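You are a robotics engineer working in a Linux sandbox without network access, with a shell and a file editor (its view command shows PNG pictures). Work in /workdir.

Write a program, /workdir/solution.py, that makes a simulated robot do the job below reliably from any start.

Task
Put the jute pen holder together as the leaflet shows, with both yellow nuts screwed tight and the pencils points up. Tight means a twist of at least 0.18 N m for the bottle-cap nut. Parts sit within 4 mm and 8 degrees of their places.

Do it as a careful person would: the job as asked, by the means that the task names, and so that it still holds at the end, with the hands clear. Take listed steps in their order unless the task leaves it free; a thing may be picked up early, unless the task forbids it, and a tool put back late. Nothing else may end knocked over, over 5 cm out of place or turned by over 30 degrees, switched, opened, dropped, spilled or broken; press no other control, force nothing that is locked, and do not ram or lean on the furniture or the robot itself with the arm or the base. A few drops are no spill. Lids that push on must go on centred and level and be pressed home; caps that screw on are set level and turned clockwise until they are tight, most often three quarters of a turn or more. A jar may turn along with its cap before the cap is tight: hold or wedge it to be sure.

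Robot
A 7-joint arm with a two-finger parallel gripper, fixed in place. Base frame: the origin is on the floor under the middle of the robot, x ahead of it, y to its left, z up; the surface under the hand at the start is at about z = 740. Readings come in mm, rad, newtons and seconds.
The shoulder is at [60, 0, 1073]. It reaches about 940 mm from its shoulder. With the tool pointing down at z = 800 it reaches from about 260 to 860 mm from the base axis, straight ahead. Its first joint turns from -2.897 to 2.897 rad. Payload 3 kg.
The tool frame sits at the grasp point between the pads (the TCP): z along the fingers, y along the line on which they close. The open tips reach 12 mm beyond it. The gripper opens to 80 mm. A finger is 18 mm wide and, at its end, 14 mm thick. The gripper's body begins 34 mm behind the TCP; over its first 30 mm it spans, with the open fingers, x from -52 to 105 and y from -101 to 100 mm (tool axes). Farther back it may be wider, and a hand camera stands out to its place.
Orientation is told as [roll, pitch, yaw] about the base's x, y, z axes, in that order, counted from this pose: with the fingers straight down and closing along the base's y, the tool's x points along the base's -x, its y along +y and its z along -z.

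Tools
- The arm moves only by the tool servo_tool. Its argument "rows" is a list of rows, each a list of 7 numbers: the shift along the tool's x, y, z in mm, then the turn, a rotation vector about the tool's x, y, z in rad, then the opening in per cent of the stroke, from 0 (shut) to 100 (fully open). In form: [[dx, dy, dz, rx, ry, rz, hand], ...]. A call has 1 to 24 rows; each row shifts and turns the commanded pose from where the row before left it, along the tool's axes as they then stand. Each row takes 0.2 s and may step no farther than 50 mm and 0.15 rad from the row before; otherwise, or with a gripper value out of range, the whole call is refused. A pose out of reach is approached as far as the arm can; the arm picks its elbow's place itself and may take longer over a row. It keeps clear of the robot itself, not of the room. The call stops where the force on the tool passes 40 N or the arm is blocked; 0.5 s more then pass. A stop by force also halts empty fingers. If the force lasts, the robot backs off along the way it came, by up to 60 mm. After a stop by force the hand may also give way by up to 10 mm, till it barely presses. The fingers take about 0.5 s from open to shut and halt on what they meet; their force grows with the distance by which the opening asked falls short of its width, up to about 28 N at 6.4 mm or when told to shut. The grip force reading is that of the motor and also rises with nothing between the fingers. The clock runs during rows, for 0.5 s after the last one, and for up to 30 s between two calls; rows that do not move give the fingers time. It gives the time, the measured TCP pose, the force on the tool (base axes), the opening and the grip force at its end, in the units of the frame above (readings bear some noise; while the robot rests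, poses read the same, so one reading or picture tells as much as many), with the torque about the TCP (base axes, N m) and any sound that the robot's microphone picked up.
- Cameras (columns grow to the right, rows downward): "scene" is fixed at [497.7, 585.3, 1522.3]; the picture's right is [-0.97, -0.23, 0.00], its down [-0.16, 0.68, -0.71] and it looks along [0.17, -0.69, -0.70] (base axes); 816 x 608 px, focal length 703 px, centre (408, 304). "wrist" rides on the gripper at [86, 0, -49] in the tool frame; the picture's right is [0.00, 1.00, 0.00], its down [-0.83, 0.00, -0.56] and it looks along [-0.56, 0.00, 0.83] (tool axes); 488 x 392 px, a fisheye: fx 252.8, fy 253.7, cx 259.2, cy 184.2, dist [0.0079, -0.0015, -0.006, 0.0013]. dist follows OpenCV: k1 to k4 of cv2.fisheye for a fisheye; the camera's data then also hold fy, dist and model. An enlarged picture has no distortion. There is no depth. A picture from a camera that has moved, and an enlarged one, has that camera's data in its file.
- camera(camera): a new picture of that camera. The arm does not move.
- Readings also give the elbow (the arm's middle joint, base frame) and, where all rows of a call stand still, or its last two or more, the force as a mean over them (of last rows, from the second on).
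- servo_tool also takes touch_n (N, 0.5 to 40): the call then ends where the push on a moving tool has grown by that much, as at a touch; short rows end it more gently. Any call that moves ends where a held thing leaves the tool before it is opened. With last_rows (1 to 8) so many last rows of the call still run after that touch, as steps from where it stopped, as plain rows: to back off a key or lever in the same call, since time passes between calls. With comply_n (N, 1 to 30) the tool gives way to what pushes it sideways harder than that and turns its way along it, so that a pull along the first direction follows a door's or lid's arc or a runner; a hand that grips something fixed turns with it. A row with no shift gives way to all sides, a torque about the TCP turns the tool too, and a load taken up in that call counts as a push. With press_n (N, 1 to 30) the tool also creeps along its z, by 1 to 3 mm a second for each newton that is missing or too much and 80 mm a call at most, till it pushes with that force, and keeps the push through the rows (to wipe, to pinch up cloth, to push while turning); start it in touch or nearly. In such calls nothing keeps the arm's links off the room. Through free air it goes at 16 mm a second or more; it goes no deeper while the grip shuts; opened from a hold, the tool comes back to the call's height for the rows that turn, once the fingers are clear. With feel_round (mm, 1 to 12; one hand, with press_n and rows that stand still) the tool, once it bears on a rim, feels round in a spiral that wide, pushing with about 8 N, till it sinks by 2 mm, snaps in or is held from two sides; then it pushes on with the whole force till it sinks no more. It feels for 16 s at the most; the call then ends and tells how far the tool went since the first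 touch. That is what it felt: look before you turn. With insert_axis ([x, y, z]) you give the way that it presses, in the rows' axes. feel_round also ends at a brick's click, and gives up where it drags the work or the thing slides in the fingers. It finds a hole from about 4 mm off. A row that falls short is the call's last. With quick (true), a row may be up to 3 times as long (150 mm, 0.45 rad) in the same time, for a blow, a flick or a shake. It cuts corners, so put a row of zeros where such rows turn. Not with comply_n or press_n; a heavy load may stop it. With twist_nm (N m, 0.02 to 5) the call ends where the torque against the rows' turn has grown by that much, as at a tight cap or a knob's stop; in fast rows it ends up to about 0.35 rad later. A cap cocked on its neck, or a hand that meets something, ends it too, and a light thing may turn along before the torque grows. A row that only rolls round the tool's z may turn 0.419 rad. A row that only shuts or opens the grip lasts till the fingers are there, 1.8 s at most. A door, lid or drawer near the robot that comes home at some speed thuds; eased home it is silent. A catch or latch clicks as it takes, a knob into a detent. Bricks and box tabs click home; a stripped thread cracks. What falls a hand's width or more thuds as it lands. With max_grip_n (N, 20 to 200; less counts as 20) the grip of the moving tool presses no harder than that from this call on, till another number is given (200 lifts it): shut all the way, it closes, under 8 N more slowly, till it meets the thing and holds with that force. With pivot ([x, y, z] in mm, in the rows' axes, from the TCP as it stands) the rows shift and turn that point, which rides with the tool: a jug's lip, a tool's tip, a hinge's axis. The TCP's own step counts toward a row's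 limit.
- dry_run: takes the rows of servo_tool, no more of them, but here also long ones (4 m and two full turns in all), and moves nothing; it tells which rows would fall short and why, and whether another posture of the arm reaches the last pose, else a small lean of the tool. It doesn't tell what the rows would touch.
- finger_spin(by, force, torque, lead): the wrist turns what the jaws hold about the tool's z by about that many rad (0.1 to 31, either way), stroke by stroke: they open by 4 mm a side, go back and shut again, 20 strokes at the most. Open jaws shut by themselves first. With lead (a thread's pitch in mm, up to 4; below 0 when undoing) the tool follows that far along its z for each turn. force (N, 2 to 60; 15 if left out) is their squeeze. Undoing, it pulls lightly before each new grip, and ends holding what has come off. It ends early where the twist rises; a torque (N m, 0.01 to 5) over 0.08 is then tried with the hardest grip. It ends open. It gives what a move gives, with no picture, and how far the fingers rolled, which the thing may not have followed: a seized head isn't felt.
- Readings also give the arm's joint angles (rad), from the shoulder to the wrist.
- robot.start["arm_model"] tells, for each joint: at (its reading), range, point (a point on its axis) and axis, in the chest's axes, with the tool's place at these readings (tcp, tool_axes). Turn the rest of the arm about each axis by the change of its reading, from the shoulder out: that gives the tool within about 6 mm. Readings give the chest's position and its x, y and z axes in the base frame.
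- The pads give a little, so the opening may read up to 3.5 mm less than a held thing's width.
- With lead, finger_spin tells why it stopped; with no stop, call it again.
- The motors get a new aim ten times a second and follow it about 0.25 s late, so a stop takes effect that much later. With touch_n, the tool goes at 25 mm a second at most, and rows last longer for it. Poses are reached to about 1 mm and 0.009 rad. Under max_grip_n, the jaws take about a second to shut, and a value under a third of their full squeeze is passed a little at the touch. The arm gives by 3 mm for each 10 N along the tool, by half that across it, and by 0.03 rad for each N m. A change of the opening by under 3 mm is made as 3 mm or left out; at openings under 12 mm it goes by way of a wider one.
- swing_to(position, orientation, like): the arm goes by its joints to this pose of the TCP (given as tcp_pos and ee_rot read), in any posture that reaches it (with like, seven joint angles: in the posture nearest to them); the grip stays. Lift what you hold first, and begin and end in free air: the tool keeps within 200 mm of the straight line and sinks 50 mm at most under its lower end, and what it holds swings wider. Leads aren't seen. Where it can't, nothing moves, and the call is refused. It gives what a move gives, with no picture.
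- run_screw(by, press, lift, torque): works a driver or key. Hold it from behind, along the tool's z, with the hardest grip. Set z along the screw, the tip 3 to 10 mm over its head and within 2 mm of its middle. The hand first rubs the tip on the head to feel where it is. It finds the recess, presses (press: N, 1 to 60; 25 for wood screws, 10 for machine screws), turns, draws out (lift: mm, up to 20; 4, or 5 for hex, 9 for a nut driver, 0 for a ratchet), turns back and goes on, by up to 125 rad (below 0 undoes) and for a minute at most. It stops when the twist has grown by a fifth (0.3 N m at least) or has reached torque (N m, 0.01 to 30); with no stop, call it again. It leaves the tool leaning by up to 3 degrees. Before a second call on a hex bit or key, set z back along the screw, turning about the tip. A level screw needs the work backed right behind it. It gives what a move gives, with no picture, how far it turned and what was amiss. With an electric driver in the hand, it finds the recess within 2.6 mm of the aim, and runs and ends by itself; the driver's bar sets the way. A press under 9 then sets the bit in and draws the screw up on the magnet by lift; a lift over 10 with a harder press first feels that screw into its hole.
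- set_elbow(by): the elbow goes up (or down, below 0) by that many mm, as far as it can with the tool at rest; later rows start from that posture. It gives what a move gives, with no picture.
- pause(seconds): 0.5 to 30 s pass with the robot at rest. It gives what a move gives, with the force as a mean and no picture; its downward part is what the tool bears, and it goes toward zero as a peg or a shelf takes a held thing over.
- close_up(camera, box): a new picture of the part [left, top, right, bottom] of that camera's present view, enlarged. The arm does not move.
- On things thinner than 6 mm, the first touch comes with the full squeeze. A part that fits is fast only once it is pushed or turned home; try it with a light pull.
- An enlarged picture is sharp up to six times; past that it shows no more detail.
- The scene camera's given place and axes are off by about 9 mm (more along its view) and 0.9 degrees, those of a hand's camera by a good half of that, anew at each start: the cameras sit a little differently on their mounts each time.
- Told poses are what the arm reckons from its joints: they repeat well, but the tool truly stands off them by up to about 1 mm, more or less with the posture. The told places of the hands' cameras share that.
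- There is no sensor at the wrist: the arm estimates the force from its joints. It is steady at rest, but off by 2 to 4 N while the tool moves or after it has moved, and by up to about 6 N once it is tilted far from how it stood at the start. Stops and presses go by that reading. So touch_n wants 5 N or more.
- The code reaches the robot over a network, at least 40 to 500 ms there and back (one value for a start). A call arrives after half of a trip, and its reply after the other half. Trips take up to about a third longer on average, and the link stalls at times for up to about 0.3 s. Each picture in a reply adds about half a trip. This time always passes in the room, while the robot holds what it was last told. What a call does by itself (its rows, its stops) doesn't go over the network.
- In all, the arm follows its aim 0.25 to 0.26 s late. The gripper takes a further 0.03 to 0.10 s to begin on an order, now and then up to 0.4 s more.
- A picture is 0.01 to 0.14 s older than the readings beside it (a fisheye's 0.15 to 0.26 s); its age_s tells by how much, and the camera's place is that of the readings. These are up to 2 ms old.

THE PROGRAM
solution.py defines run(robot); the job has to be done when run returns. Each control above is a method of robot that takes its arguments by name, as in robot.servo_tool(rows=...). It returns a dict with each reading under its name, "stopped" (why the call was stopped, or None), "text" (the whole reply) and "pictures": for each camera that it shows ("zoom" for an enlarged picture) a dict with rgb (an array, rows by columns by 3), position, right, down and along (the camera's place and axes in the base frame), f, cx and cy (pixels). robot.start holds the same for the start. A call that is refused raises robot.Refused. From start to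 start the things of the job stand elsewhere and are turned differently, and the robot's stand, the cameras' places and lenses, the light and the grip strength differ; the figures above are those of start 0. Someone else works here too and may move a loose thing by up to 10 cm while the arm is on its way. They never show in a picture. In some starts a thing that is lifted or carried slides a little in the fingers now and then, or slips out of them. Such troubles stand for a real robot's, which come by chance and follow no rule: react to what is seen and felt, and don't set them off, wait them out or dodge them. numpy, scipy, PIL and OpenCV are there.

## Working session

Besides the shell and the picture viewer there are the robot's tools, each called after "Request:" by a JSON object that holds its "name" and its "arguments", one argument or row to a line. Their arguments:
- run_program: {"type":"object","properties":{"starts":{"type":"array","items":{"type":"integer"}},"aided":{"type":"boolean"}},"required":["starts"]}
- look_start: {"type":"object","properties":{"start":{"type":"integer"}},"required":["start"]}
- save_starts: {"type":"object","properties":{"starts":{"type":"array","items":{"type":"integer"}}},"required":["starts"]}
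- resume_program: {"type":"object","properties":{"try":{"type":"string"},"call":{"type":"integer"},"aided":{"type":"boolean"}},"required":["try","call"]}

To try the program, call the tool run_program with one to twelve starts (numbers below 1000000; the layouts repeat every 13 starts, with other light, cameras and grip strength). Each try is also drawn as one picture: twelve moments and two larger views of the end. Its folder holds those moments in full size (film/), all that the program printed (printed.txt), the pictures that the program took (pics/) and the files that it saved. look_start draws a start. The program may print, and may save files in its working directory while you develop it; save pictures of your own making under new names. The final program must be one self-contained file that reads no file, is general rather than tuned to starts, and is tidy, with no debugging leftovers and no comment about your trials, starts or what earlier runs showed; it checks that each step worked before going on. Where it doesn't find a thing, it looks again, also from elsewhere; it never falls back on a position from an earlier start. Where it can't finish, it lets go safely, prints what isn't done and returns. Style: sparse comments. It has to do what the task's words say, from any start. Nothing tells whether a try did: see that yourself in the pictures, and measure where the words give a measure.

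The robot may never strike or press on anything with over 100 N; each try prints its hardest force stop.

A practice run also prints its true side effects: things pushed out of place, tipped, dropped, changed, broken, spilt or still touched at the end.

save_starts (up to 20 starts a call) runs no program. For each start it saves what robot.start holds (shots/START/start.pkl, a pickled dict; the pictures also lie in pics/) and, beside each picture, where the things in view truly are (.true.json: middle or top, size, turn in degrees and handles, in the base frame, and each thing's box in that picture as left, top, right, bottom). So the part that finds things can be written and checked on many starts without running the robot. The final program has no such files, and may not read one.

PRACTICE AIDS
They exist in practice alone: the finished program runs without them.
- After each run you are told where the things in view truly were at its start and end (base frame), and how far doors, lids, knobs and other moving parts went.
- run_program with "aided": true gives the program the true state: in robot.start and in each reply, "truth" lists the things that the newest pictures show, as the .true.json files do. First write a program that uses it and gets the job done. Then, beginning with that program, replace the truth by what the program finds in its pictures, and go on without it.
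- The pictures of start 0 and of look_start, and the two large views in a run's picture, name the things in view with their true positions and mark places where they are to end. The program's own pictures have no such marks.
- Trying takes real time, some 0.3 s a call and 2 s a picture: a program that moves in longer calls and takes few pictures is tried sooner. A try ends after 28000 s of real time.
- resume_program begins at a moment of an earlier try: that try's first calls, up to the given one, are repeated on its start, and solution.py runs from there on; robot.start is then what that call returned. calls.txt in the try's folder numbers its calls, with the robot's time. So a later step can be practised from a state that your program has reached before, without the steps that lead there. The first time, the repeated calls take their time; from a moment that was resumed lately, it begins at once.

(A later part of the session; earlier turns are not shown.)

Request:
{"name": "run_program", "arguments": {
  "starts": [39,41,42,45,46,47,48,49,50,51,43,44],
  "aided": true
}}

```text
start 39: the program ran to its end; ended at 127 s after 68 calls; force stops 0; side effects: none; picture: runs/019_start39/film.png
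truly, at the start (base frame, mm): marble pen holder base middle [678.0, -79.0, 773.0], turned -136.0 degrees; tall twine-wound can middle [807.0, 162.0, 798.0], turned -94.0 degrees; short twine-wound can middle [900.0, 121.0, 775.0], turned -110.0 degrees; white cotton reel middle [697.0, 173.0, 757.0], turned -174.0 degrees; white cotton reel middle [531.0, -177.0, 757.0], turned 7.0 degrees; plywood yoke middle [764.0, -166.0, 758.0], turned -134.0 degrees; red bangle middle [349.0, -275.0, 746.0], turned -34.0 degrees; green bangle middle [675.0, -253.0, 746.0], turned 59.0 degrees; green bangle middle [418.0, -29.0, 746.0], turned 107.0 degrees; red bangle middle [680.0, -404.0, 746.0], turned -27.0 degrees; orange divider middle [879.0, 7.0, 772.0], turned -134.0 degrees; blue divider middle [911.0, -23.0, 772.0], turned -134.0 degrees; red colouring pencil middle [594.0, -307.0, 758.0], turned 136.0 degrees; yellow colouring pencil middle [617.0, -334.0, 758.0], turned -44.0 degrees; blue colouring pencil middle [567.0, -281.0, 758.0], turned -44.0 degrees; bottle-cap nut middle [494.0, 71.0, 747.0], turned -160.0 degrees
truly, at the end (base frame, mm): marble pen holder base middle [678.0, -79.0, 773.0], turned -136.0 degrees; tall twine-wound can middle [807.0, 162.0, 798.0], turned -94.0 degrees; short twine-wound can middle [980.0, 97.0, 775.0], turned -110.0 degrees; white cotton reel middle [697.0, 173.0, 757.0], turned -174.0 degrees; white cotton reel middle [531.0, -177.0, 757.0], turned 7.0 degrees; plywood yoke middle [764.0, -166.0, 758.0], turned -134.0 degrees; red bangle middle [349.0, -275.0, 746.0], turned -34.0 degrees; green bangle middle [675.0, -253.0, 746.0], turned 59.0 degrees; green bangle middle [418.0, -29.0, 746.0], turned 107.0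 degrees; red bangle middle [680.0, -404.0, 746.0], turned -27.0 degrees; orange divider middle [879.0, 7.0, 772.0], turned -134.0 degrees; blue divider middle [911.0, -23.0, 772.0], turned -134.0 degrees; red colouring pencil middle [594.0, -307.0, 758.0], turned 136.0 degrees; yellow colouring pencil middle [617.0, -334.0, 758.0], turned -44.0 degrees; blue colouring pencil middle [567.0, -281.0, 758.0], turned -44.0 degrees; bottle-cap nut middle [494.0, 71.0, 747.0], turned -160.0 degrees
Trying to fit the short can: the short can cannot be gripped where it is.
Trying to fit the short can: the short can cannot be gripped where it is.
Trying to fit the short can: the short can cannot be gripped where it is.
Trying to fit the short can: the short can cannot be gripped where it is.
Trying to fit the short can: the short can cannot be gripped where it is.
Trying to fit the short can: the short can cannot be gripped where it is.
File "solution.py", line 1686, in choose
    raise Setback(f"the {step.kind} cannot be gripped where it is")
          ~~~~~~~^^^^^^^^^^^^^^^^^^^^^^^^^^^^^^^^^^^^^^^^^^^^^^^^^^
  File "solution.py", line 2175, in _sb
    if _S[n] > 6 or _S["clock"] > 2000: raise KeyboardInterrupt("dev abort")
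                                        ^^^^^^^^^^^^^^^^^^^^^^^^^^^^^^^^^^^^
KeyboardInterrupt: dev abort

calls 68 clock 126.7 left 18 setbacks 7

start 41: the program ran to its end; ended at 1157 s after 649 calls; force stops 0; side effects: none; picture: runs/019_start41/film.png
truly, at the start (base frame, mm): marble pen holder base middle [613.0, 289.0, 773.0], turned -101.0 degrees; tall twine-wound can middle [613.0, 502.0, 798.0], turned -72.0 degrees; short twine-wound can middle [371.0, 407.0, 775.0], turned 125.0 degrees; white cotton reel middle [591.0, 583.0, 757.0], turned -76.0 degrees; white cotton reel middle [758.0, 528.0, 757.0], turned 46.0 degrees; plywood yoke middle [729.0, 244.0, 758.0], turned -95.0 degrees; red bangle middle [524.0, -23.0, 746.0], turned -152.0 degrees; green bangle middle [406.0, -7.0, 746.0], turned -159.0 degrees; green bangle middle [404.0, 96.0, 746.0], turned 97.0 degrees; red bangle middle [535.0, 76.0, 746.0], turned 17.0 degrees; orange divider middle [711.0, 452.0, 772.0], turned -95.0 degrees; blue divider middle [755.0, 448.0, 772.0], turned -95.0 degrees; red colouring pencil middle [685.0, 28.0, 758.0], turned 175.0 degrees; yellow colouring pencil middle [720.0, 25.0, 758.0], turned -5.0 degrees; blue colouring pencil middle [648.0, 31.0, 758.0], turned -5.0 degrees; bottle-cap nut middle [479.0, 210.0, 747.0], turned -11.0 degrees
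truly, at the end (base frame, mm): marble pen holder base middle [612.0, 289.0, 773.0], turned -102.0 degrees; tall twine-wound can middle [634.0, 319.0, 816.0], turned -84.0 degrees; short twine-wound can middle [621.0, 253.0, 793.0], turned 104.0 degrees; white cotton reel middle [650.0, 389.0, 775.0], turned -179.0 degrees; white cotton reel middle [607.0, 183.0, 775.0], turned 49.0 degrees; plywood yoke middle [627.0, 285.0, 794.0], turned -102.0 degrees; red bangle middle [634.0, 318.0, 803.0], turned -104.0 degrees; green bangle middle [634.0, 318.0, 815.0], turned -121.0 degrees; green bangle middle [621.0, 254.0, 803.0], turned 15.0 degrees; red bangle middle [622.0, 253.0, 815.0], turned 45.0 degrees; orange divider middle [622.0, 253.0, 816.0], turned -102.0 degrees; blue divider middle [622.0, 253.0, 816.0], turned -12.0 degrees; red colouring pencil middle [581.0, 338.0, 828.0], turned -39.0 degrees; yellow colouring pencil middle [571.0, 297.0, 828.0], turned 64.0 degrees; blue colouring pencil middle [563.0, 257.0, 828.0], turned 64.0 degrees; bottle-cap nut middle [606.0, 183.0, 804.0], turned -36.0 degrees
The nut stands up to a twist of 0.35 N m.
The nut stands up to a twist of 0.38 N m.
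calls 649 clock 1157.3 left 0 setbacks 0

start 42: the program ran to its end; ended at 1240 s after 736 calls; force stops 0; side effects: none; picture: runs/019_start42/film.png
truly, at the start (base frame, mm): marble pen holder base middle [508.0, 405.0, 773.0], turned -88.0 degrees; tall twine-wound can middle [293.0, 559.0, 798.0], turned -110.0 degrees; short twine-wound can middle [367.0, 645.0, 775.0], turned -180.0 degrees; white cotton reel middle [336.0, 451.0, 757.0], turned 21.0 degrees; white cotton reel middle [377.0, 229.0, 757.0], turned -142.0 degrees; plywood yoke middle [662.0, 361.0, 758.0], turned -90.0 degrees; red bangle middle [325.0, 367.0, 746.0], turned 68.0 degrees; green bangle middle [311.0, 166.0, 746.0], turned 179.0 degrees; green bangle middle [450.0, 170.0, 746.0], turned 99.0 degrees; red bangle middle [781.0, 153.0, 746.0], turned 171.0 degrees; orange divider middle [626.0, 566.0, 772.0], turned -90.0 degrees; blue divider middle [670.0, 566.0, 772.0], turned -90.0 degrees; red colouring pencil middle [636.0, 142.0, 758.0], turned 180.0 degrees; yellow colouring pencil middle [670.0, 142.0, 758.0], turned 0.0 degrees; blue colouring pencil middle [598.0, 142.0, 758.0], turned 0.0 degrees; bottle-cap nut middle [473.0, 706.0, 747.0], turned -72.0 degrees
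truly, at the end (base frame, mm): marble pen holder base middle [506.0, 406.0, 773.0], turned -89.0 degrees; tall twine-wound can middle [521.0, 440.0, 816.0], turned -139.0 degrees; short twine-wound can middle [523.0, 374.0, 793.0], turned 139.0 degrees; white cotton reel middle [524.0, 300.0, 775.0], turned 2.0 degrees; white cotton reel middle [521.0, 512.0, 775.0], turned -130.0 degrees; plywood yoke middle [523.0, 407.0, 794.0], turned -89.0 degrees; red bangle middle [522.0, 439.0, 803.0], turned 60.0 degrees; green bangle middle [522.0, 375.0, 803.0], turned 101.0 degrees; green bangle middle [521.0, 438.0, 815.0], turned 122.0 degrees; red bangle middle [523.0, 374.0, 815.0], turned -158.0 degrees; orange divider middle [524.0, 373.0, 816.0], turned -89.0 degrees; blue divider middle [524.0, 374.0, 816.0], turned 1.0 degrees; red colouring pencil middle [465.0, 448.0, 828.0], turned -31.0 degrees; yellow colouring pencil middle [465.0, 406.0, 828.0], turned 82.0 degrees; blue colouring pencil middle [466.0, 363.0, 828.0], turned 77.0 degrees; bottle-cap nut middle [520.0, 511.0, 804.0], turned -33.0 degrees
Trying to tighten the nut: the nut does not come tight.
Trying to tighten the nut: the nut does not come tight.
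The nut stands up to a twist of 0.23 N m.
The nut stands up to a twist of 0.23 N m.
calls 736 clock 1239.7 left 0 setbacks 2

start 45: the program ran to its end; ended at 1011 s after 600 calls; force stops 0; side effects: none; picture: runs/019_start45/film.png
truly, at the start (base frame, mm): marble pen holder base middle [517.0, 451.0, 773.0], turned -83.0 degrees; tall twine-wound can middle [303.0, 542.0, 798.0], turned 152.0 degrees; short twine-wound can middle [318.0, 667.0, 775.0], turned -55.0 degrees; white cotton reel middle [548.0, 632.0, 757.0], turned -8.0 degrees; white cotton reel middle [515.0, 710.0, 757.0], turned -127.0 degrees; plywood yoke middle [637.0, 457.0, 758.0], turned -88.0 degrees; red bangle middle [295.0, 454.0, 746.0], turned -94.0 degrees; green bangle middle [318.0, 342.0, 746.0], turned 82.0 degrees; green bangle middle [491.0, 187.0, 746.0], turned 69.0 degrees; red bangle middle [830.0, 216.0, 746.0], turned -9.0 degrees; orange divider middle [592.0, 660.0, 772.0], turned -88.0 degrees; blue divider middle [635.0, 662.0, 772.0], turned -88.0 degrees; red colouring pencil middle [622.0, 237.0, 758.0], turned -178.0 degrees; yellow colouring pencil middle [656.0, 238.0, 758.0], turned 2.0 degrees; blue colouring pencil middle [584.0, 235.0, 758.0], turned 2.0 degrees; bottle-cap nut middle [383.0, 531.0, 747.0], turned 92.0 degrees
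truly, at the end (base frame, mm): marble pen holder base middle [517.0, 451.0, 773.0], turned -84.0 degrees; tall twine-wound can middle [530.0, 486.0, 816.0], turned 129.0 degrees; short twine-wound can middle [537.0, 420.0, 793.0], turned -77.0 degrees; white cotton reel middle [521.0, 558.0, 775.0], turned -91.0 degrees; plywood yoke middle [533.0, 454.0, 794.0], turned -84.0 degrees; red bangle middle [529.0, 486.0, 803.0], turned -107.0 degrees; green bangle middle [538.0, 420.0, 803.0], turned -12.0 degrees; green bangle middle [530.0, 485.0, 815.0], turned 65.0 degrees; red bangle middle [536.0, 421.0, 815.0], turned -14.0 degrees; orange divider middle [538.0, 419.0, 816.0], turned -84.0 degrees; blue divider middle [538.0, 419.0, 816.0], turned 6.0 degrees; red colouring pencil middle [472.0, 489.0, 828.0], turned -9.0 degrees; yellow colouring pencil middle [475.0, 447.0, 829.0], turned 82.0 degrees; blue colouring pencil middle [482.0, 409.0, 829.0], turned 82.0 degrees; bottle-cap nut middle [521.0, 558.0, 804.0], turned 100.0 degrees; bottle-cap nut middle [544.0, 349.0, 804.0], turned -159.0 degrees
The nut stands up to a twist of 0.47 N m.
The nut stands up to a twist of 0.23 N m.
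Trying to fit the green bangle: the green bangle slipped out.
calls 600 clock 1011.4 left 0 setbacks 1

start 46: the program ran to its end; ended at 1052 s after 646 calls; force stops 0; side effects: none; picture: runs/019_start46/film.png
truly, at the start (base frame, mm): marble pen holder base middle [531.0, 382.0, 773.0], turned -106.0 degrees; tall twine-wound can middle [620.0, 639.0, 798.0], turned -77.0 degrees; short twine-wound can middle [499.0, 581.0, 775.0], turned -118.0 degrees; white cotton reel middle [349.0, 494.0, 757.0], turned 67.0 degrees; white cotton reel middle [706.0, 609.0, 757.0], turned -147.0 degrees; plywood yoke middle [682.0, 325.0, 758.0], turned -94.0 degrees; red bangle middle [673.0, 217.0, 746.0], turned -72.0 degrees; green bangle middle [731.0, 22.0, 746.0], turned -91.0 degrees; green bangle middle [314.0, 57.0, 746.0], turned 83.0 degrees; red bangle middle [488.0, 158.0, 746.0], turned 93.0 degrees; orange divider middle [659.0, 532.0, 772.0], turned -94.0 degrees; blue divider middle [703.0, 529.0, 772.0], turned -94.0 degrees; red colouring pencil middle [644.0, 108.0, 758.0], turned 176.0 degrees; yellow colouring pencil middle [678.0, 105.0, 758.0], turned -4.0 degrees; blue colouring pencil middle [606.0, 110.0, 758.0], turned -4.0 degrees; bottle-cap nut middle [377.0, 386.0, 747.0], turned 40.0 degrees
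truly, at the end (base frame, mm): marble pen holder base middle [530.0, 384.0, 773.0], turned -107.0 degrees; tall twine-wound can middle [555.0, 411.0, 816.0], turned -84.0 degrees; short twine-wound can middle [537.0, 348.0, 793.0], turned -138.0 degrees; plywood yoke middle [546.0, 380.0, 794.0], turned -107.0 degrees; red bangle middle [536.0, 348.0, 815.0], turned -89.0 degrees; green bangle middle [554.0, 411.0, 815.0], turned -56.0 degrees; green bangle middle [536.0, 349.0, 803.0], turned 27.0 degrees; red bangle middle [555.0, 411.0, 803.0], turned 116.0 degrees; orange divider middle [537.0, 348.0, 816.0], turned -106.0 degrees; blue divider middle [537.0, 348.0, 816.0], turned -16.0 degrees; red colouring pencil middle [504.0, 436.0, 828.0], turned -20.0 degrees; yellow colouring pencil middle [491.0, 396.0, 828.0], turned -7.0 degrees; blue colouring pencil middle [479.0, 355.0, 828.0], turned 77.0 degrees; bottle-cap nut middle [576.0, 480.0, 804.0], turned -29.0 degrees; bottle-cap nut middle [515.0, 279.0, 804.0], turned 55.0 degrees; pen holder leaflet middle [874.0, 301.0, 873.0], turned -105.0 degrees
Trying to fit the short can: the way was blocked.
The nut stands up to a twist of 0.50 N m.
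The nut stands up to a twist of 0.24 N m.
calls 646 clock 1051.6 left 0 setbacks 1

start 47: the program ran to its end; ended at 1203 s after 641 calls; force stops 0; side effects: none; picture: runs/019_start47/film.png
truly, at the start (base frame, mm): marble pen holder base middle [591.0, 185.0, 773.0], turned -88.0 degrees; tall twine-wound can middle [344.0, 453.0, 798.0], turned -23.0 degrees; short twine-wound can middle [596.0, 483.0, 775.0], turned -33.0 degrees; white cotton reel middle [702.0, 475.0, 757.0], turned -173.0 degrees; white cotton reel middle [415.0, 22.0, 757.0], turned -138.0 degrees; plywood yoke middle [708.0, 182.0, 758.0], turned -83.0 degrees; red bangle middle [527.0, -107.0, 746.0], turned -113.0 degrees; green bangle middle [513.0, -234.0, 746.0], turned -117.0 degrees; green bangle middle [419.0, 93.0, 746.0], turned -73.0 degrees; red bangle middle [624.0, -115.0, 746.0], turned 89.0 degrees; orange divider middle [647.0, 381.0, 772.0], turned -83.0 degrees; blue divider middle [690.0, 387.0, 772.0], turned -83.0 degrees; red colouring pencil middle [711.0, -38.0, 758.0], turned -173.0 degrees; yellow colouring pencil middle [745.0, -34.0, 758.0], turned 7.0 degrees; blue colouring pencil middle [673.0, -43.0, 758.0], turned 7.0 degrees; bottle-cap nut middle [404.0, 349.0, 747.0], turned -31.0 degrees
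truly, at the end (base frame, mm): marble pen holder base middle [590.0, 186.0, 773.0], turned -89.0 degrees; tall twine-wound can middle [605.0, 219.0, 816.0], turned -74.0 degrees; short twine-wound can middle [607.0, 154.0, 793.0], turned -91.0 degrees; white cotton reel middle [609.0, 81.0, 775.0], turned -77.0 degrees; white cotton reel middle [605.0, 291.0, 775.0], turned -83.0 degrees; plywood yoke middle [607.0, 187.0, 794.0], turned -89.0 degrees; red bangle middle [605.0, 220.0, 803.0], turned -82.0 degrees; green bangle middle [606.0, 220.0, 815.0], turned -66.0 degrees; green bangle middle [606.0, 154.0, 803.0], turned -132.0 degrees; red bangle middle [606.0, 154.0, 815.0], turned -20.0 degrees; orange divider middle [607.0, 153.0, 816.0], turned -89.0 degrees; blue divider middle [607.0, 153.0, 816.0], turned 1.0 degrees; red colouring pencil middle [548.0, 228.0, 828.0], turned 29.0 degrees; yellow colouring pencil middle [550.0, 185.0, 828.0], turned 58.0 degrees; blue colouring pencil middle [551.0, 142.0, 828.0], turned 52.0 degrees; bottle-cap nut middle [604.0, 291.0, 804.0], turned -97.0 degrees
The nut stands up to a twist of 0.37 N m.
The nut stands up to a twist of 0.44 N m.
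calls 641 clock 1202.7 left 0 setbacks 0

start 48: the program ran to its end; ended at 1146 s after 657 calls; force stops 0; side effects: none; picture: runs/019_start48/film.png
truly, at the start (base frame, mm): marble pen holder base middle [589.0, 275.0, 773.0], turned -83.0 degrees; tall twine-wound can middle [663.0, 498.0, 798.0], turned -116.0 degrees; short twine-wound can middle [444.0, 515.0, 775.0], turned -165.0 degrees; white cotton reel middle [590.0, 526.0, 757.0], turned -92.0 degrees; white cotton reel middle [827.0, 419.0, 757.0], turned 110.0 degrees; plywood yoke middle [772.0, 256.0, 758.0], turned -94.0 degrees; red bangle middle [422.0, 341.0, 746.0], turned -152.0 degrees; green bangle middle [404.0, 53.0, 746.0], turned -60.0 degrees; green bangle middle [617.0, 80.0, 746.0], turned 131.0 degrees; red bangle middle [493.0, -85.0, 746.0], turned -1.0 degrees; orange divider middle [749.0, 463.0, 772.0], turned -94.0 degrees; blue divider middle [793.0, 460.0, 772.0], turned -94.0 degrees; red colouring pencil middle [732.0, 39.0, 758.0], turned 176.0 degrees; yellow colouring pencil middle [766.0, 36.0, 758.0], turned -4.0 degrees; blue colouring pencil middle [695.0, 41.0, 758.0], turned -4.0 degrees; bottle-cap nut middle [482.0, 60.0, 747.0], turned -14.0 degrees
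truly, at the end (base frame, mm): marble pen holder base middle [588.0, 275.0, 773.0], turned -84.0 degrees; tall twine-wound can middle [601.0, 310.0, 816.0], turned -131.0 degrees; short twine-wound can middle [608.0, 243.0, 793.0], turned 168.0 degrees; white cotton reel middle [593.0, 382.0, 775.0], turned -166.0 degrees; white cotton reel middle [616.0, 172.0, 775.0], turned 151.0 degrees; plywood yoke middle [604.0, 276.0, 794.0], turned -84.0 degrees; red bangle middle [608.0, 243.0, 815.0], turned 124.0 degrees; green bangle middle [607.0, 243.0, 803.0], turned -114.0 degrees; green bangle middle [601.0, 311.0, 815.0], turned -152.0 degrees; red bangle middle [600.0, 311.0, 803.0], turned 35.0 degrees; orange divider middle [607.0, 243.0, 816.0], turned -84.0 degrees; blue divider middle [607.0, 242.0, 816.0], turned 6.0 degrees; red colouring pencil middle [543.0, 312.0, 828.0], turned 33.0 degrees; yellow colouring pencil middle [547.0, 271.0, 829.0], turned 69.0 degrees; blue colouring pencil middle [551.0, 228.0, 829.0], turned 64.0 degrees; bottle-cap nut middle [593.0, 381.0, 804.0], turned -54.0 degrees
The nut stands up to a twist of 0.25 N m.
The nut stands up to a twist of 0.23 N m.
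calls 657 clock 1146.0 left 0 setbacks 0

start 49: the program ran to its end; ended at 1053 s after 627 calls; force stops 0; side effects: none; picture: runs/019_start49/film.png
truly, at the start (base frame, mm): marble pen holder base middle [713.0, 172.0, 773.0], turned -94.0 degrees; tall twine-wound can middle [779.0, 463.0, 798.0], turned -134.0 degrees; short twine-wound can middle [672.0, 370.0, 775.0], turned -139.0 degrees; white cotton reel middle [712.0, 465.0, 757.0], turned 104.0 degrees; white cotton reel middle [490.0, 102.0, 757.0], turned 65.0 degrees; plywood yoke middle [843.0, 174.0, 758.0], turned -90.0 degrees; red bangle middle [531.0, 211.0, 746.0], turned 150.0 degrees; green bangle middle [643.0, -58.0, 746.0], turned 71.0 degrees; green bangle middle [579.0, 96.0, 746.0], turned -2.0 degrees; red bangle middle [500.0, -89.0, 746.0], turned 122.0 degrees; orange divider middle [805.0, 379.0, 772.0], turned -90.0 degrees; blue divider middle [849.0, 379.0, 772.0], turned -90.0 degrees; red colouring pencil middle [820.0, -45.0, 758.0], turned -180.0 degrees; yellow colouring pencil middle [854.0, -45.0, 758.0], turned 0.0 degrees; blue colouring pencil middle [782.0, -46.0, 758.0], turned 0.0 degrees; bottle-cap nut middle [522.0, 457.0, 747.0], turned -154.0 degrees
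truly, at the end (base frame, mm): marble pen holder base middle [711.0, 173.0, 773.0], turned -95.0 degrees; tall twine-wound can middle [730.0, 205.0, 816.0], turned -148.0 degrees; short twine-wound can middle [724.0, 140.0, 793.0], turned -152.0 degrees; white cotton reel middle [718.0, 68.0, 775.0], turned 99.0 degrees; white cotton reel middle [737.0, 276.0, 775.0], turned 99.0 degrees; plywood yoke middle [728.0, 172.0, 794.0], turned -95.0 degrees; red bangle middle [724.0, 140.0, 815.0], turned 75.0 degrees; green bangle middle [729.0, 205.0, 815.0], turned 96.0 degrees; green bangle middle [725.0, 141.0, 803.0], turned -68.0 degrees; red bangle middle [730.0, 205.0, 803.0], turned 146.0 degrees; orange divider middle [722.0, 140.0, 816.0], turned -95.0 degrees; blue divider middle [723.0, 139.0, 816.0], turned -5.0 degrees; red colouring pencil middle [674.0, 219.0, 828.0], turned 22.0 degrees; yellow colouring pencil middle [670.0, 177.0, 828.0], turned 47.0 degrees; blue colouring pencil middle [667.0, 136.0, 829.0], turned 46.0 degrees; bottle-cap nut middle [718.0, 67.0, 804.0], turned 81.0 degrees
The nut stands up to a twist of 0.46 N m.
The nut stands up to a twist of 0.47 N m.
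calls 627 clock 1053.4 left 0 setbacks 0

start 50: the program ran to its end; ended at 329 s after 221 calls; force stops 0; side effects: none; picture: runs/019_start50/film.png
truly, at the start (base frame, mm): marble pen holder base middle [566.0, 252.0, 773.0], turned -97.0 degrees; tall twine-wound can middle [400.0, 438.0, 798.0], turned -172.0 degrees; short twine-wound can middle [432.0, 538.0, 775.0], turned 77.0 degrees; white cotton reel middle [580.0, 511.0, 757.0], turned -33.0 degrees; white cotton reel middle [484.0, 396.0, 757.0], turned 178.0 degrees; plywood yoke middle [680.0, 243.0, 758.0], turned -95.0 degrees; red bangle middle [348.0, 220.0, 746.0], turned 129.0 degrees; green bangle middle [375.0, 71.0, 746.0], turned 172.0 degrees; green bangle middle [769.0, 17.0, 746.0], turned -63.0 degrees; red bangle middle [483.0, 56.0, 746.0], turned 164.0 degrees; orange divider middle [661.0, 451.0, 772.0], turned -95.0 degrees; blue divider middle [705.0, 447.0, 772.0], turned -95.0 degrees; red colouring pencil middle [637.0, 27.0, 758.0], turned 175.0 degrees; yellow colouring pencil middle [671.0, 24.0, 758.0], turned -5.0 degrees; blue colouring pencil middle [600.0, 30.0, 758.0], turned -5.0 degrees; bottle-cap nut middle [565.0, 426.0, 747.0], turned -174.0 degrees
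truly, at the end (base frame, mm): marble pen holder base middle [566.0, 252.0, 773.0], turned -97.0 degrees; tall twine-wound can middle [586.0, 283.0, 816.0], turned 172.0 degrees; short twine-wound can middle [578.0, 218.0, 793.0], turned 61.0 degrees; white cotton reel middle [570.0, 146.0, 775.0], turned -31.0 degrees; white cotton reel middle [594.0, 353.0, 775.0], turned 172.0 degrees; plywood yoke middle [581.0, 250.0, 794.0], turned -97.0 degrees; red bangle middle [348.0, 220.0, 746.0], turned 129.0 degrees; green bangle middle [375.0, 71.0, 746.0], turned 172.0 degrees; green bangle middle [769.0, 17.0, 746.0], turned -63.0 degrees; red bangle middle [483.0, 56.0, 746.0], turned 164.0 degrees; orange divider middle [661.0, 451.0, 772.0], turned -95.0 degrees; blue divider middle [705.0, 447.0, 772.0], turned -95.0 degrees; red colouring pencil middle [637.0, 27.0, 758.0], turned 175.0 degrees; yellow colouring pencil middle [671.0, 24.0, 758.0], turned -5.0 degrees; blue colouring pencil middle [600.0, 30.0, 758.0], turned -5.0 degrees; bottle-cap nut middle [565.0, 426.0, 747.0], turned -174.0 degrees
Trying to fit the nut: the grip missed.
Trying to fit the nut: the way was blocked.
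Trying to fit the nut: no free way was found.
Trying to fit the nut: no free way was found.
Trying to fit the nut: no free way was found.
Trying to fit the nut: no free way was found.
           ~~~~~~~~~~^^^^^^^^^^^^^^^^^^^^^^^^^^^
  File "solution.py", line 1225, in route
    raise Setback("no free way was found")
          ~~~~~~~^^^^^^^^^^^^^^^^^^^^^^^^^
  File "solution.py", line 2175, in _sb
    if _S[n] > 6 or _S["clock"] > 2000: raise KeyboardInterrupt("dev abort")
                                        ^^^^^^^^^^^^^^^^^^^^^^^^^^^^^^^^^^^^
KeyboardInterrupt: dev abort

calls 221 clock 329.2 left 13 setbacks 7

start 51: the program ran to its end; ended at 1224 s after 577 calls; force stops 0; side effects: none; picture: runs/019_start51/film.png
truly, at the start (base frame, mm): marble pen holder base middle [534.0, 326.0, 773.0], turned -84.0 degrees; tall twine-wound can middle [434.0, 558.0, 798.0], turned -88.0 degrees; short twine-wound can middle [532.0, 551.0, 775.0], turned -34.0 degrees; white cotton reel middle [301.0, 450.0, 757.0], turned -87.0 degrees; white cotton reel middle [316.0, 539.0, 757.0], turned 3.0 degrees; plywood yoke middle [678.0, 336.0, 758.0], turned -87.0 degrees; red bangle middle [464.0, 84.0, 746.0], turned -85.0 degrees; green bangle middle [360.0, 181.0, 746.0], turned 138.0 degrees; green bangle middle [323.0, 71.0, 746.0], turned 148.0 degrees; red bangle middle [554.0, 128.0, 746.0], turned -120.0 degrees; orange divider middle [629.0, 539.0, 772.0], turned -87.0 degrees; blue divider middle [673.0, 541.0, 772.0], turned -87.0 degrees; red colouring pencil middle [667.0, 116.0, 758.0], turned -177.0 degrees; yellow colouring pencil middle [701.0, 118.0, 758.0], turned 3.0 degrees; blue colouring pencil middle [629.0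, 114.0, 758.0], turned 3.0 degrees; bottle-cap nut middle [665.0, 643.0, 747.0], turned -3.0 degrees
truly, at the end (base frame, mm): marble pen holder base middle [534.0, 326.0, 773.0], turned -84.0 degrees; tall twine-wound can middle [546.0, 361.0, 816.0], turned -111.0 degrees; short twine-wound can middle [552.0, 296.0, 793.0], turned -56.0 degrees; white cotton reel middle [538.0, 432.0, 775.0], turned -90.0 degrees; white cotton reel middle [561.0, 224.0, 775.0], turned 0.0 degrees; plywood yoke middle [615.0, 288.0, 756.0], turned -91.0 degrees; red bangle middle [464.0, 84.0, 746.0], turned -85.0 degrees; green bangle middle [360.0, 181.0, 746.0], turned 138.0 degrees; green bangle middle [323.0, 71.0, 746.0], turned 148.0 degrees; red bangle middle [554.0, 128.0, 746.0], turned -120.0 degrees; orange divider middle [629.0, 539.0, 772.0], turned -87.0 degrees; blue divider middle [673.0, 541.0, 772.0], turned -87.0 degrees; red colouring pencil middle [667.0, 116.0, 758.0], turned -177.0 degrees; yellow colouring pencil middle [701.0, 118.0, 758.0], turned 3.0 degrees; blue colouring pencil middle [630.0, 114.0, 758.0], turned 2.0 degrees; bottle-cap nut middle [665.0, 643.0, 747.0], turned -3.0 degrees
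Trying to fit the yoke: the yoke slipped out.
Trying to fit the yoke: the yoke is not to be found.
Trying to fit the yoke: the yoke is not to be found.
Trying to fit the yoke: the yoke is not to be found.
Trying to fit the yoke: the yoke is not to be found.
Trying to fit the yoke: the yoke is not to be found.
in g
    r = f(self, *a, **k)
  File "solution.py", line 1540, in search
    raise Setback(f"the {kind} is not to be found")
          ~~~~~~~^^^^^^^^^^^^^^^^^^^^^^^^^^^^^^^^^^
  File "solution.py", line 2175, in _sb
    if _S[n] > 6 or _S["clock"] > 2000: raise KeyboardInterrupt("dev abort")
                                        ^^^^^^^^^^^^^^^^^^^^^^^^^^^^^^^^^^^^
KeyboardInterrupt: dev abort

calls 577 clock 1223.3 left 14 setbacks 7

start 43: the program ran to its end; ended at 1152 s after 663 calls; force stops 0; side effects: none; picture: runs/019_start43/film.png
truly, at the start (base frame, mm): marble pen holder base middle [488.0, 563.0, 773.0], turned -55.0 degrees; tall twine-wound can middle [261.0, 650.0, 798.0], turned -169.0 degrees; short twine-wound can middle [348.0, 542.0, 775.0], turned -25.0 degrees; white cotton reel middle [283.0, 441.0, 757.0], turned 63.0 degrees; white cotton reel middle [341.0, 744.0, 757.0], turned -2.0 degrees; plywood yoke middle [588.0, 630.0, 758.0], turned -52.0 degrees; red bangle middle [372.0, 332.0, 746.0], turned -95.0 degrees; green bangle middle [455.0, 266.0, 746.0], turned -116.0 degrees; green bangle middle [589.0, 413.0, 746.0], turned 35.0 degrees; red bangle middle [628.0, 328.0, 746.0], turned -116.0 degrees; orange divider middle [432.0, 769.0, 772.0], turned -52.0 degrees; blue divider middle [467.0, 796.0, 772.0], turned -52.0 degrees; red colouring pencil middle [704.0, 442.0, 758.0], turned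 -142.0 degrees; yellow colouring pencil middle [731.0, 463.0, 758.0], turned 38.0 degrees; blue colouring pencil middle [674.0, 419.0, 758.0], turned 38.0 degrees; bottle-cap nut middle [415.0, 457.0, 747.0], turned 166.0 degrees
truly, at the end (base frame, mm): marble pen holder base middle [486.0, 563.0, 773.0], turned -57.0 degrees; tall twine-wound can middle [481.0, 600.0, 816.0], turned 175.0 degrees; short twine-wound can middle [517.0, 544.0, 793.0], turned -31.0 degrees; white cotton reel middle [443.0, 660.0, 775.0], turned -3.0 degrees; white cotton reel middle [555.0, 483.0, 775.0], turned -2.0 degrees; plywood yoke middle [500.0, 573.0, 794.0], turned -57.0 degrees; red bangle middle [481.0, 600.0, 803.0], turned -22.0 degrees; green bangle middle [518.0, 544.0, 803.0], turned -143.0 degrees; green bangle middle [481.0, 600.0, 815.0], turned -62.0 degrees; red bangle middle [518.0, 544.0, 815.0], turned -53.0 degrees; orange divider middle [516.0, 544.0, 816.0], turned -57.0 degrees; blue divider middle [516.0, 544.0, 816.0], turned 32.0 degrees; red colouring pencil middle [428.0, 577.0, 829.0], turned 58.0 degrees; yellow colouring pencil middle [731.0, 463.0, 758.0], turned 38.0 degrees; blue colouring pencil middle [674.0, 419.0, 758.0], turned 38.0 degrees; bottle-cap nut middle [443.0, 660.0, 804.0], turned -39.0 degrees
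The nut stands up to a twist of 0.64 N m.
The nut stands up to a twist of 0.57 N m.
Trying to fit the green bangle: the green bangle slipped out.
Trying to fit the yellow pencil: the yellow pencil cannot be gripped where it is.
Trying to fit the yellow pencil: the yellow pencil cannot be gripped where it is.
Trying to fit the yellow pencil: the yellow pencil cannot be gripped where it is.
Trying to fit the yellow pencil: the yellow pencil cannot be gripped where it is.
Trying to fit the yellow pencil: the yellow pencil cannot be gripped where it is.
Trying to fit the yellow pencil: the yellow pencil cannot be gripped where it is.
File "solution.py", line 1686, in choose
    raise Setback(f"the {step.kind} cannot be gripped where it is")
          ~~~~~~~^^^^^^^^^^^^^^^^^^^^^^^^^^^^^^^^^^^^^^^^^^^^^^^^^^
  File "solution.py", line 2175, in _sb
    if _S[n] > 6 or _S["clock"] > 2000: raise KeyboardInterrupt("dev abort")
                                        ^^^^^^^^^^^^^^^^^^^^^^^^^^^^^^^^^^^^
KeyboardInterrupt: dev abort

calls 663 clock 1151.4 left 2 setbacks 8

start 44: the program ran to its end; ended at 1131 s after 683 calls; force stops 0; side effects: none; picture: runs/019_start44/film.png
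truly, at the start (base frame, mm): marble pen holder base middle [603.0, -232.0, 773.0], turned -136.0 degrees; tall twine-wound can middle [848.0, -15.0, 798.0], turned -98.0 degrees; short twine-wound can middle [656.0, 87.0, 775.0], turned -57.0 degrees; white cotton reel middle [949.0, -65.0, 757.0], turned -70.0 degrees; white cotton reel middle [612.0, -93.0, 757.0], turned 159.0 degrees; plywood yoke middle [737.0, -311.0, 758.0], turned -135.0 degrees; red bangle middle [277.0, -283.0, 746.0], turned -78.0 degrees; green bangle middle [418.0, -378.0, 746.0], turned -87.0 degrees; green bangle middle [411.0, -197.0, 746.0], turned 157.0 degrees; red bangle middle [636.0, -410.0, 746.0], turned 23.0 degrees; orange divider middle [857.0, -141.0, 772.0], turned -135.0 degrees; blue divider middle [888.0, -172.0, 772.0], turned -135.0 degrees; red colouring pencil middle [565.0, -449.0, 758.0], turned 135.0 degrees; yellow colouring pencil middle [589.0, -473.0, 758.0], turned -45.0 degrees; blue colouring pencil middle [538.0, -422.0, 758.0], turned -45.0 degrees; bottle-cap nut middle [704.0, 13.0, 747.0], turned -31.0 degrees
truly, at the end (base frame, mm): marble pen holder base middle [604.0, -229.0, 773.0], turned -136.0 degrees; tall twine-wound can middle [640.0, -217.0, 816.0], turned -124.0 degrees; short twine-wound can middle [591.0, -263.0, 793.0], turned -94.0 degrees; white cotton reel middle [539.0, -313.0, 775.0], turned -49.0 degrees; white cotton reel middle [690.0, -168.0, 775.0], turned -158.0 degrees; plywood yoke middle [615.0, -240.0, 794.0], turned -136.0 degrees; red bangle middle [639.0, -217.0, 803.0], turned -45.0 degrees; green bangle middle [640.0, -217.0, 815.0], turned -43.0 degrees; green bangle middle [591.0, -262.0, 803.0],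 turned 91.0 degrees; red bangle middle [591.0, -262.0, 815.0], turned 145.0 degrees; orange divider middle [591.0, -263.0, 816.0], turned -137.0 degrees; blue divider middle [591.0, -263.0, 816.0], turned -47.0 degrees; red colouring pencil middle [606.0, -171.0, 828.0], turned -77.0 degrees; yellow colouring pencil middle [576.0, -200.0, 828.0], turned 16.0 degrees; blue colouring pencil middle [545.0, -229.0, 829.0], turned 12.0 degrees; bottle-cap nut middle [690.0, -168.0, 804.0], turned -46.0 degrees
Trying to fit the short can: the short can slipped out.
The nut stands up to a twist of 0.31 N m.
The nut stands up to a twist of 0.22 N m.
calls 683 clock 1131.2 left 0 setbacks 1
```

```bash
cd /workdir; ls; wc -l src/*.py; ls runs | tail -20
```

```text
an.py
build.sh
cal.pkl
dev.py
exp0.py
exp1.py
exp2.py
false.pkl
im2.py
ims.py
layouts.pkl
mock.py
mont.py
pics
replay.py
runs
shots
solution.py
src
src_bak1
src_bak2
src_bak3
start0
sub.py
survey_load.py
survey_load2.py
t1.py
t_cal.py
t_cal2.py
t_clut.py
t_col.py
t_det.py
t_dim.py
t_dim2.py
t_false.py
t_fing.py
t_hand.py
t_map.py
t_plan.py
t_reel.py
t_route.py
t_y.py
tab.py
tl.py
v
x1.py
   165 src/a_core.py
    61 src/b_view.py
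   142 src/c_solid.py
    87 src/d_parts.py
   212 src/e_fit.py
   123 src/f_arm.py
    78 src/g_chart.py
    77 src/g_world.py
   215 src/h_plan.py
   108 src/i_move.py
   306 src/j_scout.py
   464 src/k_job.py
   153 src/z_dev.py
  2191 total
017_start1
017_start4
018_start1
018_start12
018_start2
018_start4
018_start5
018_start7
019_start39
019_start41
019_start42
019_start43
019_start44
019_start45
019_start46
019_start47
019_start48
019_start49
019_start50
019_start51
```

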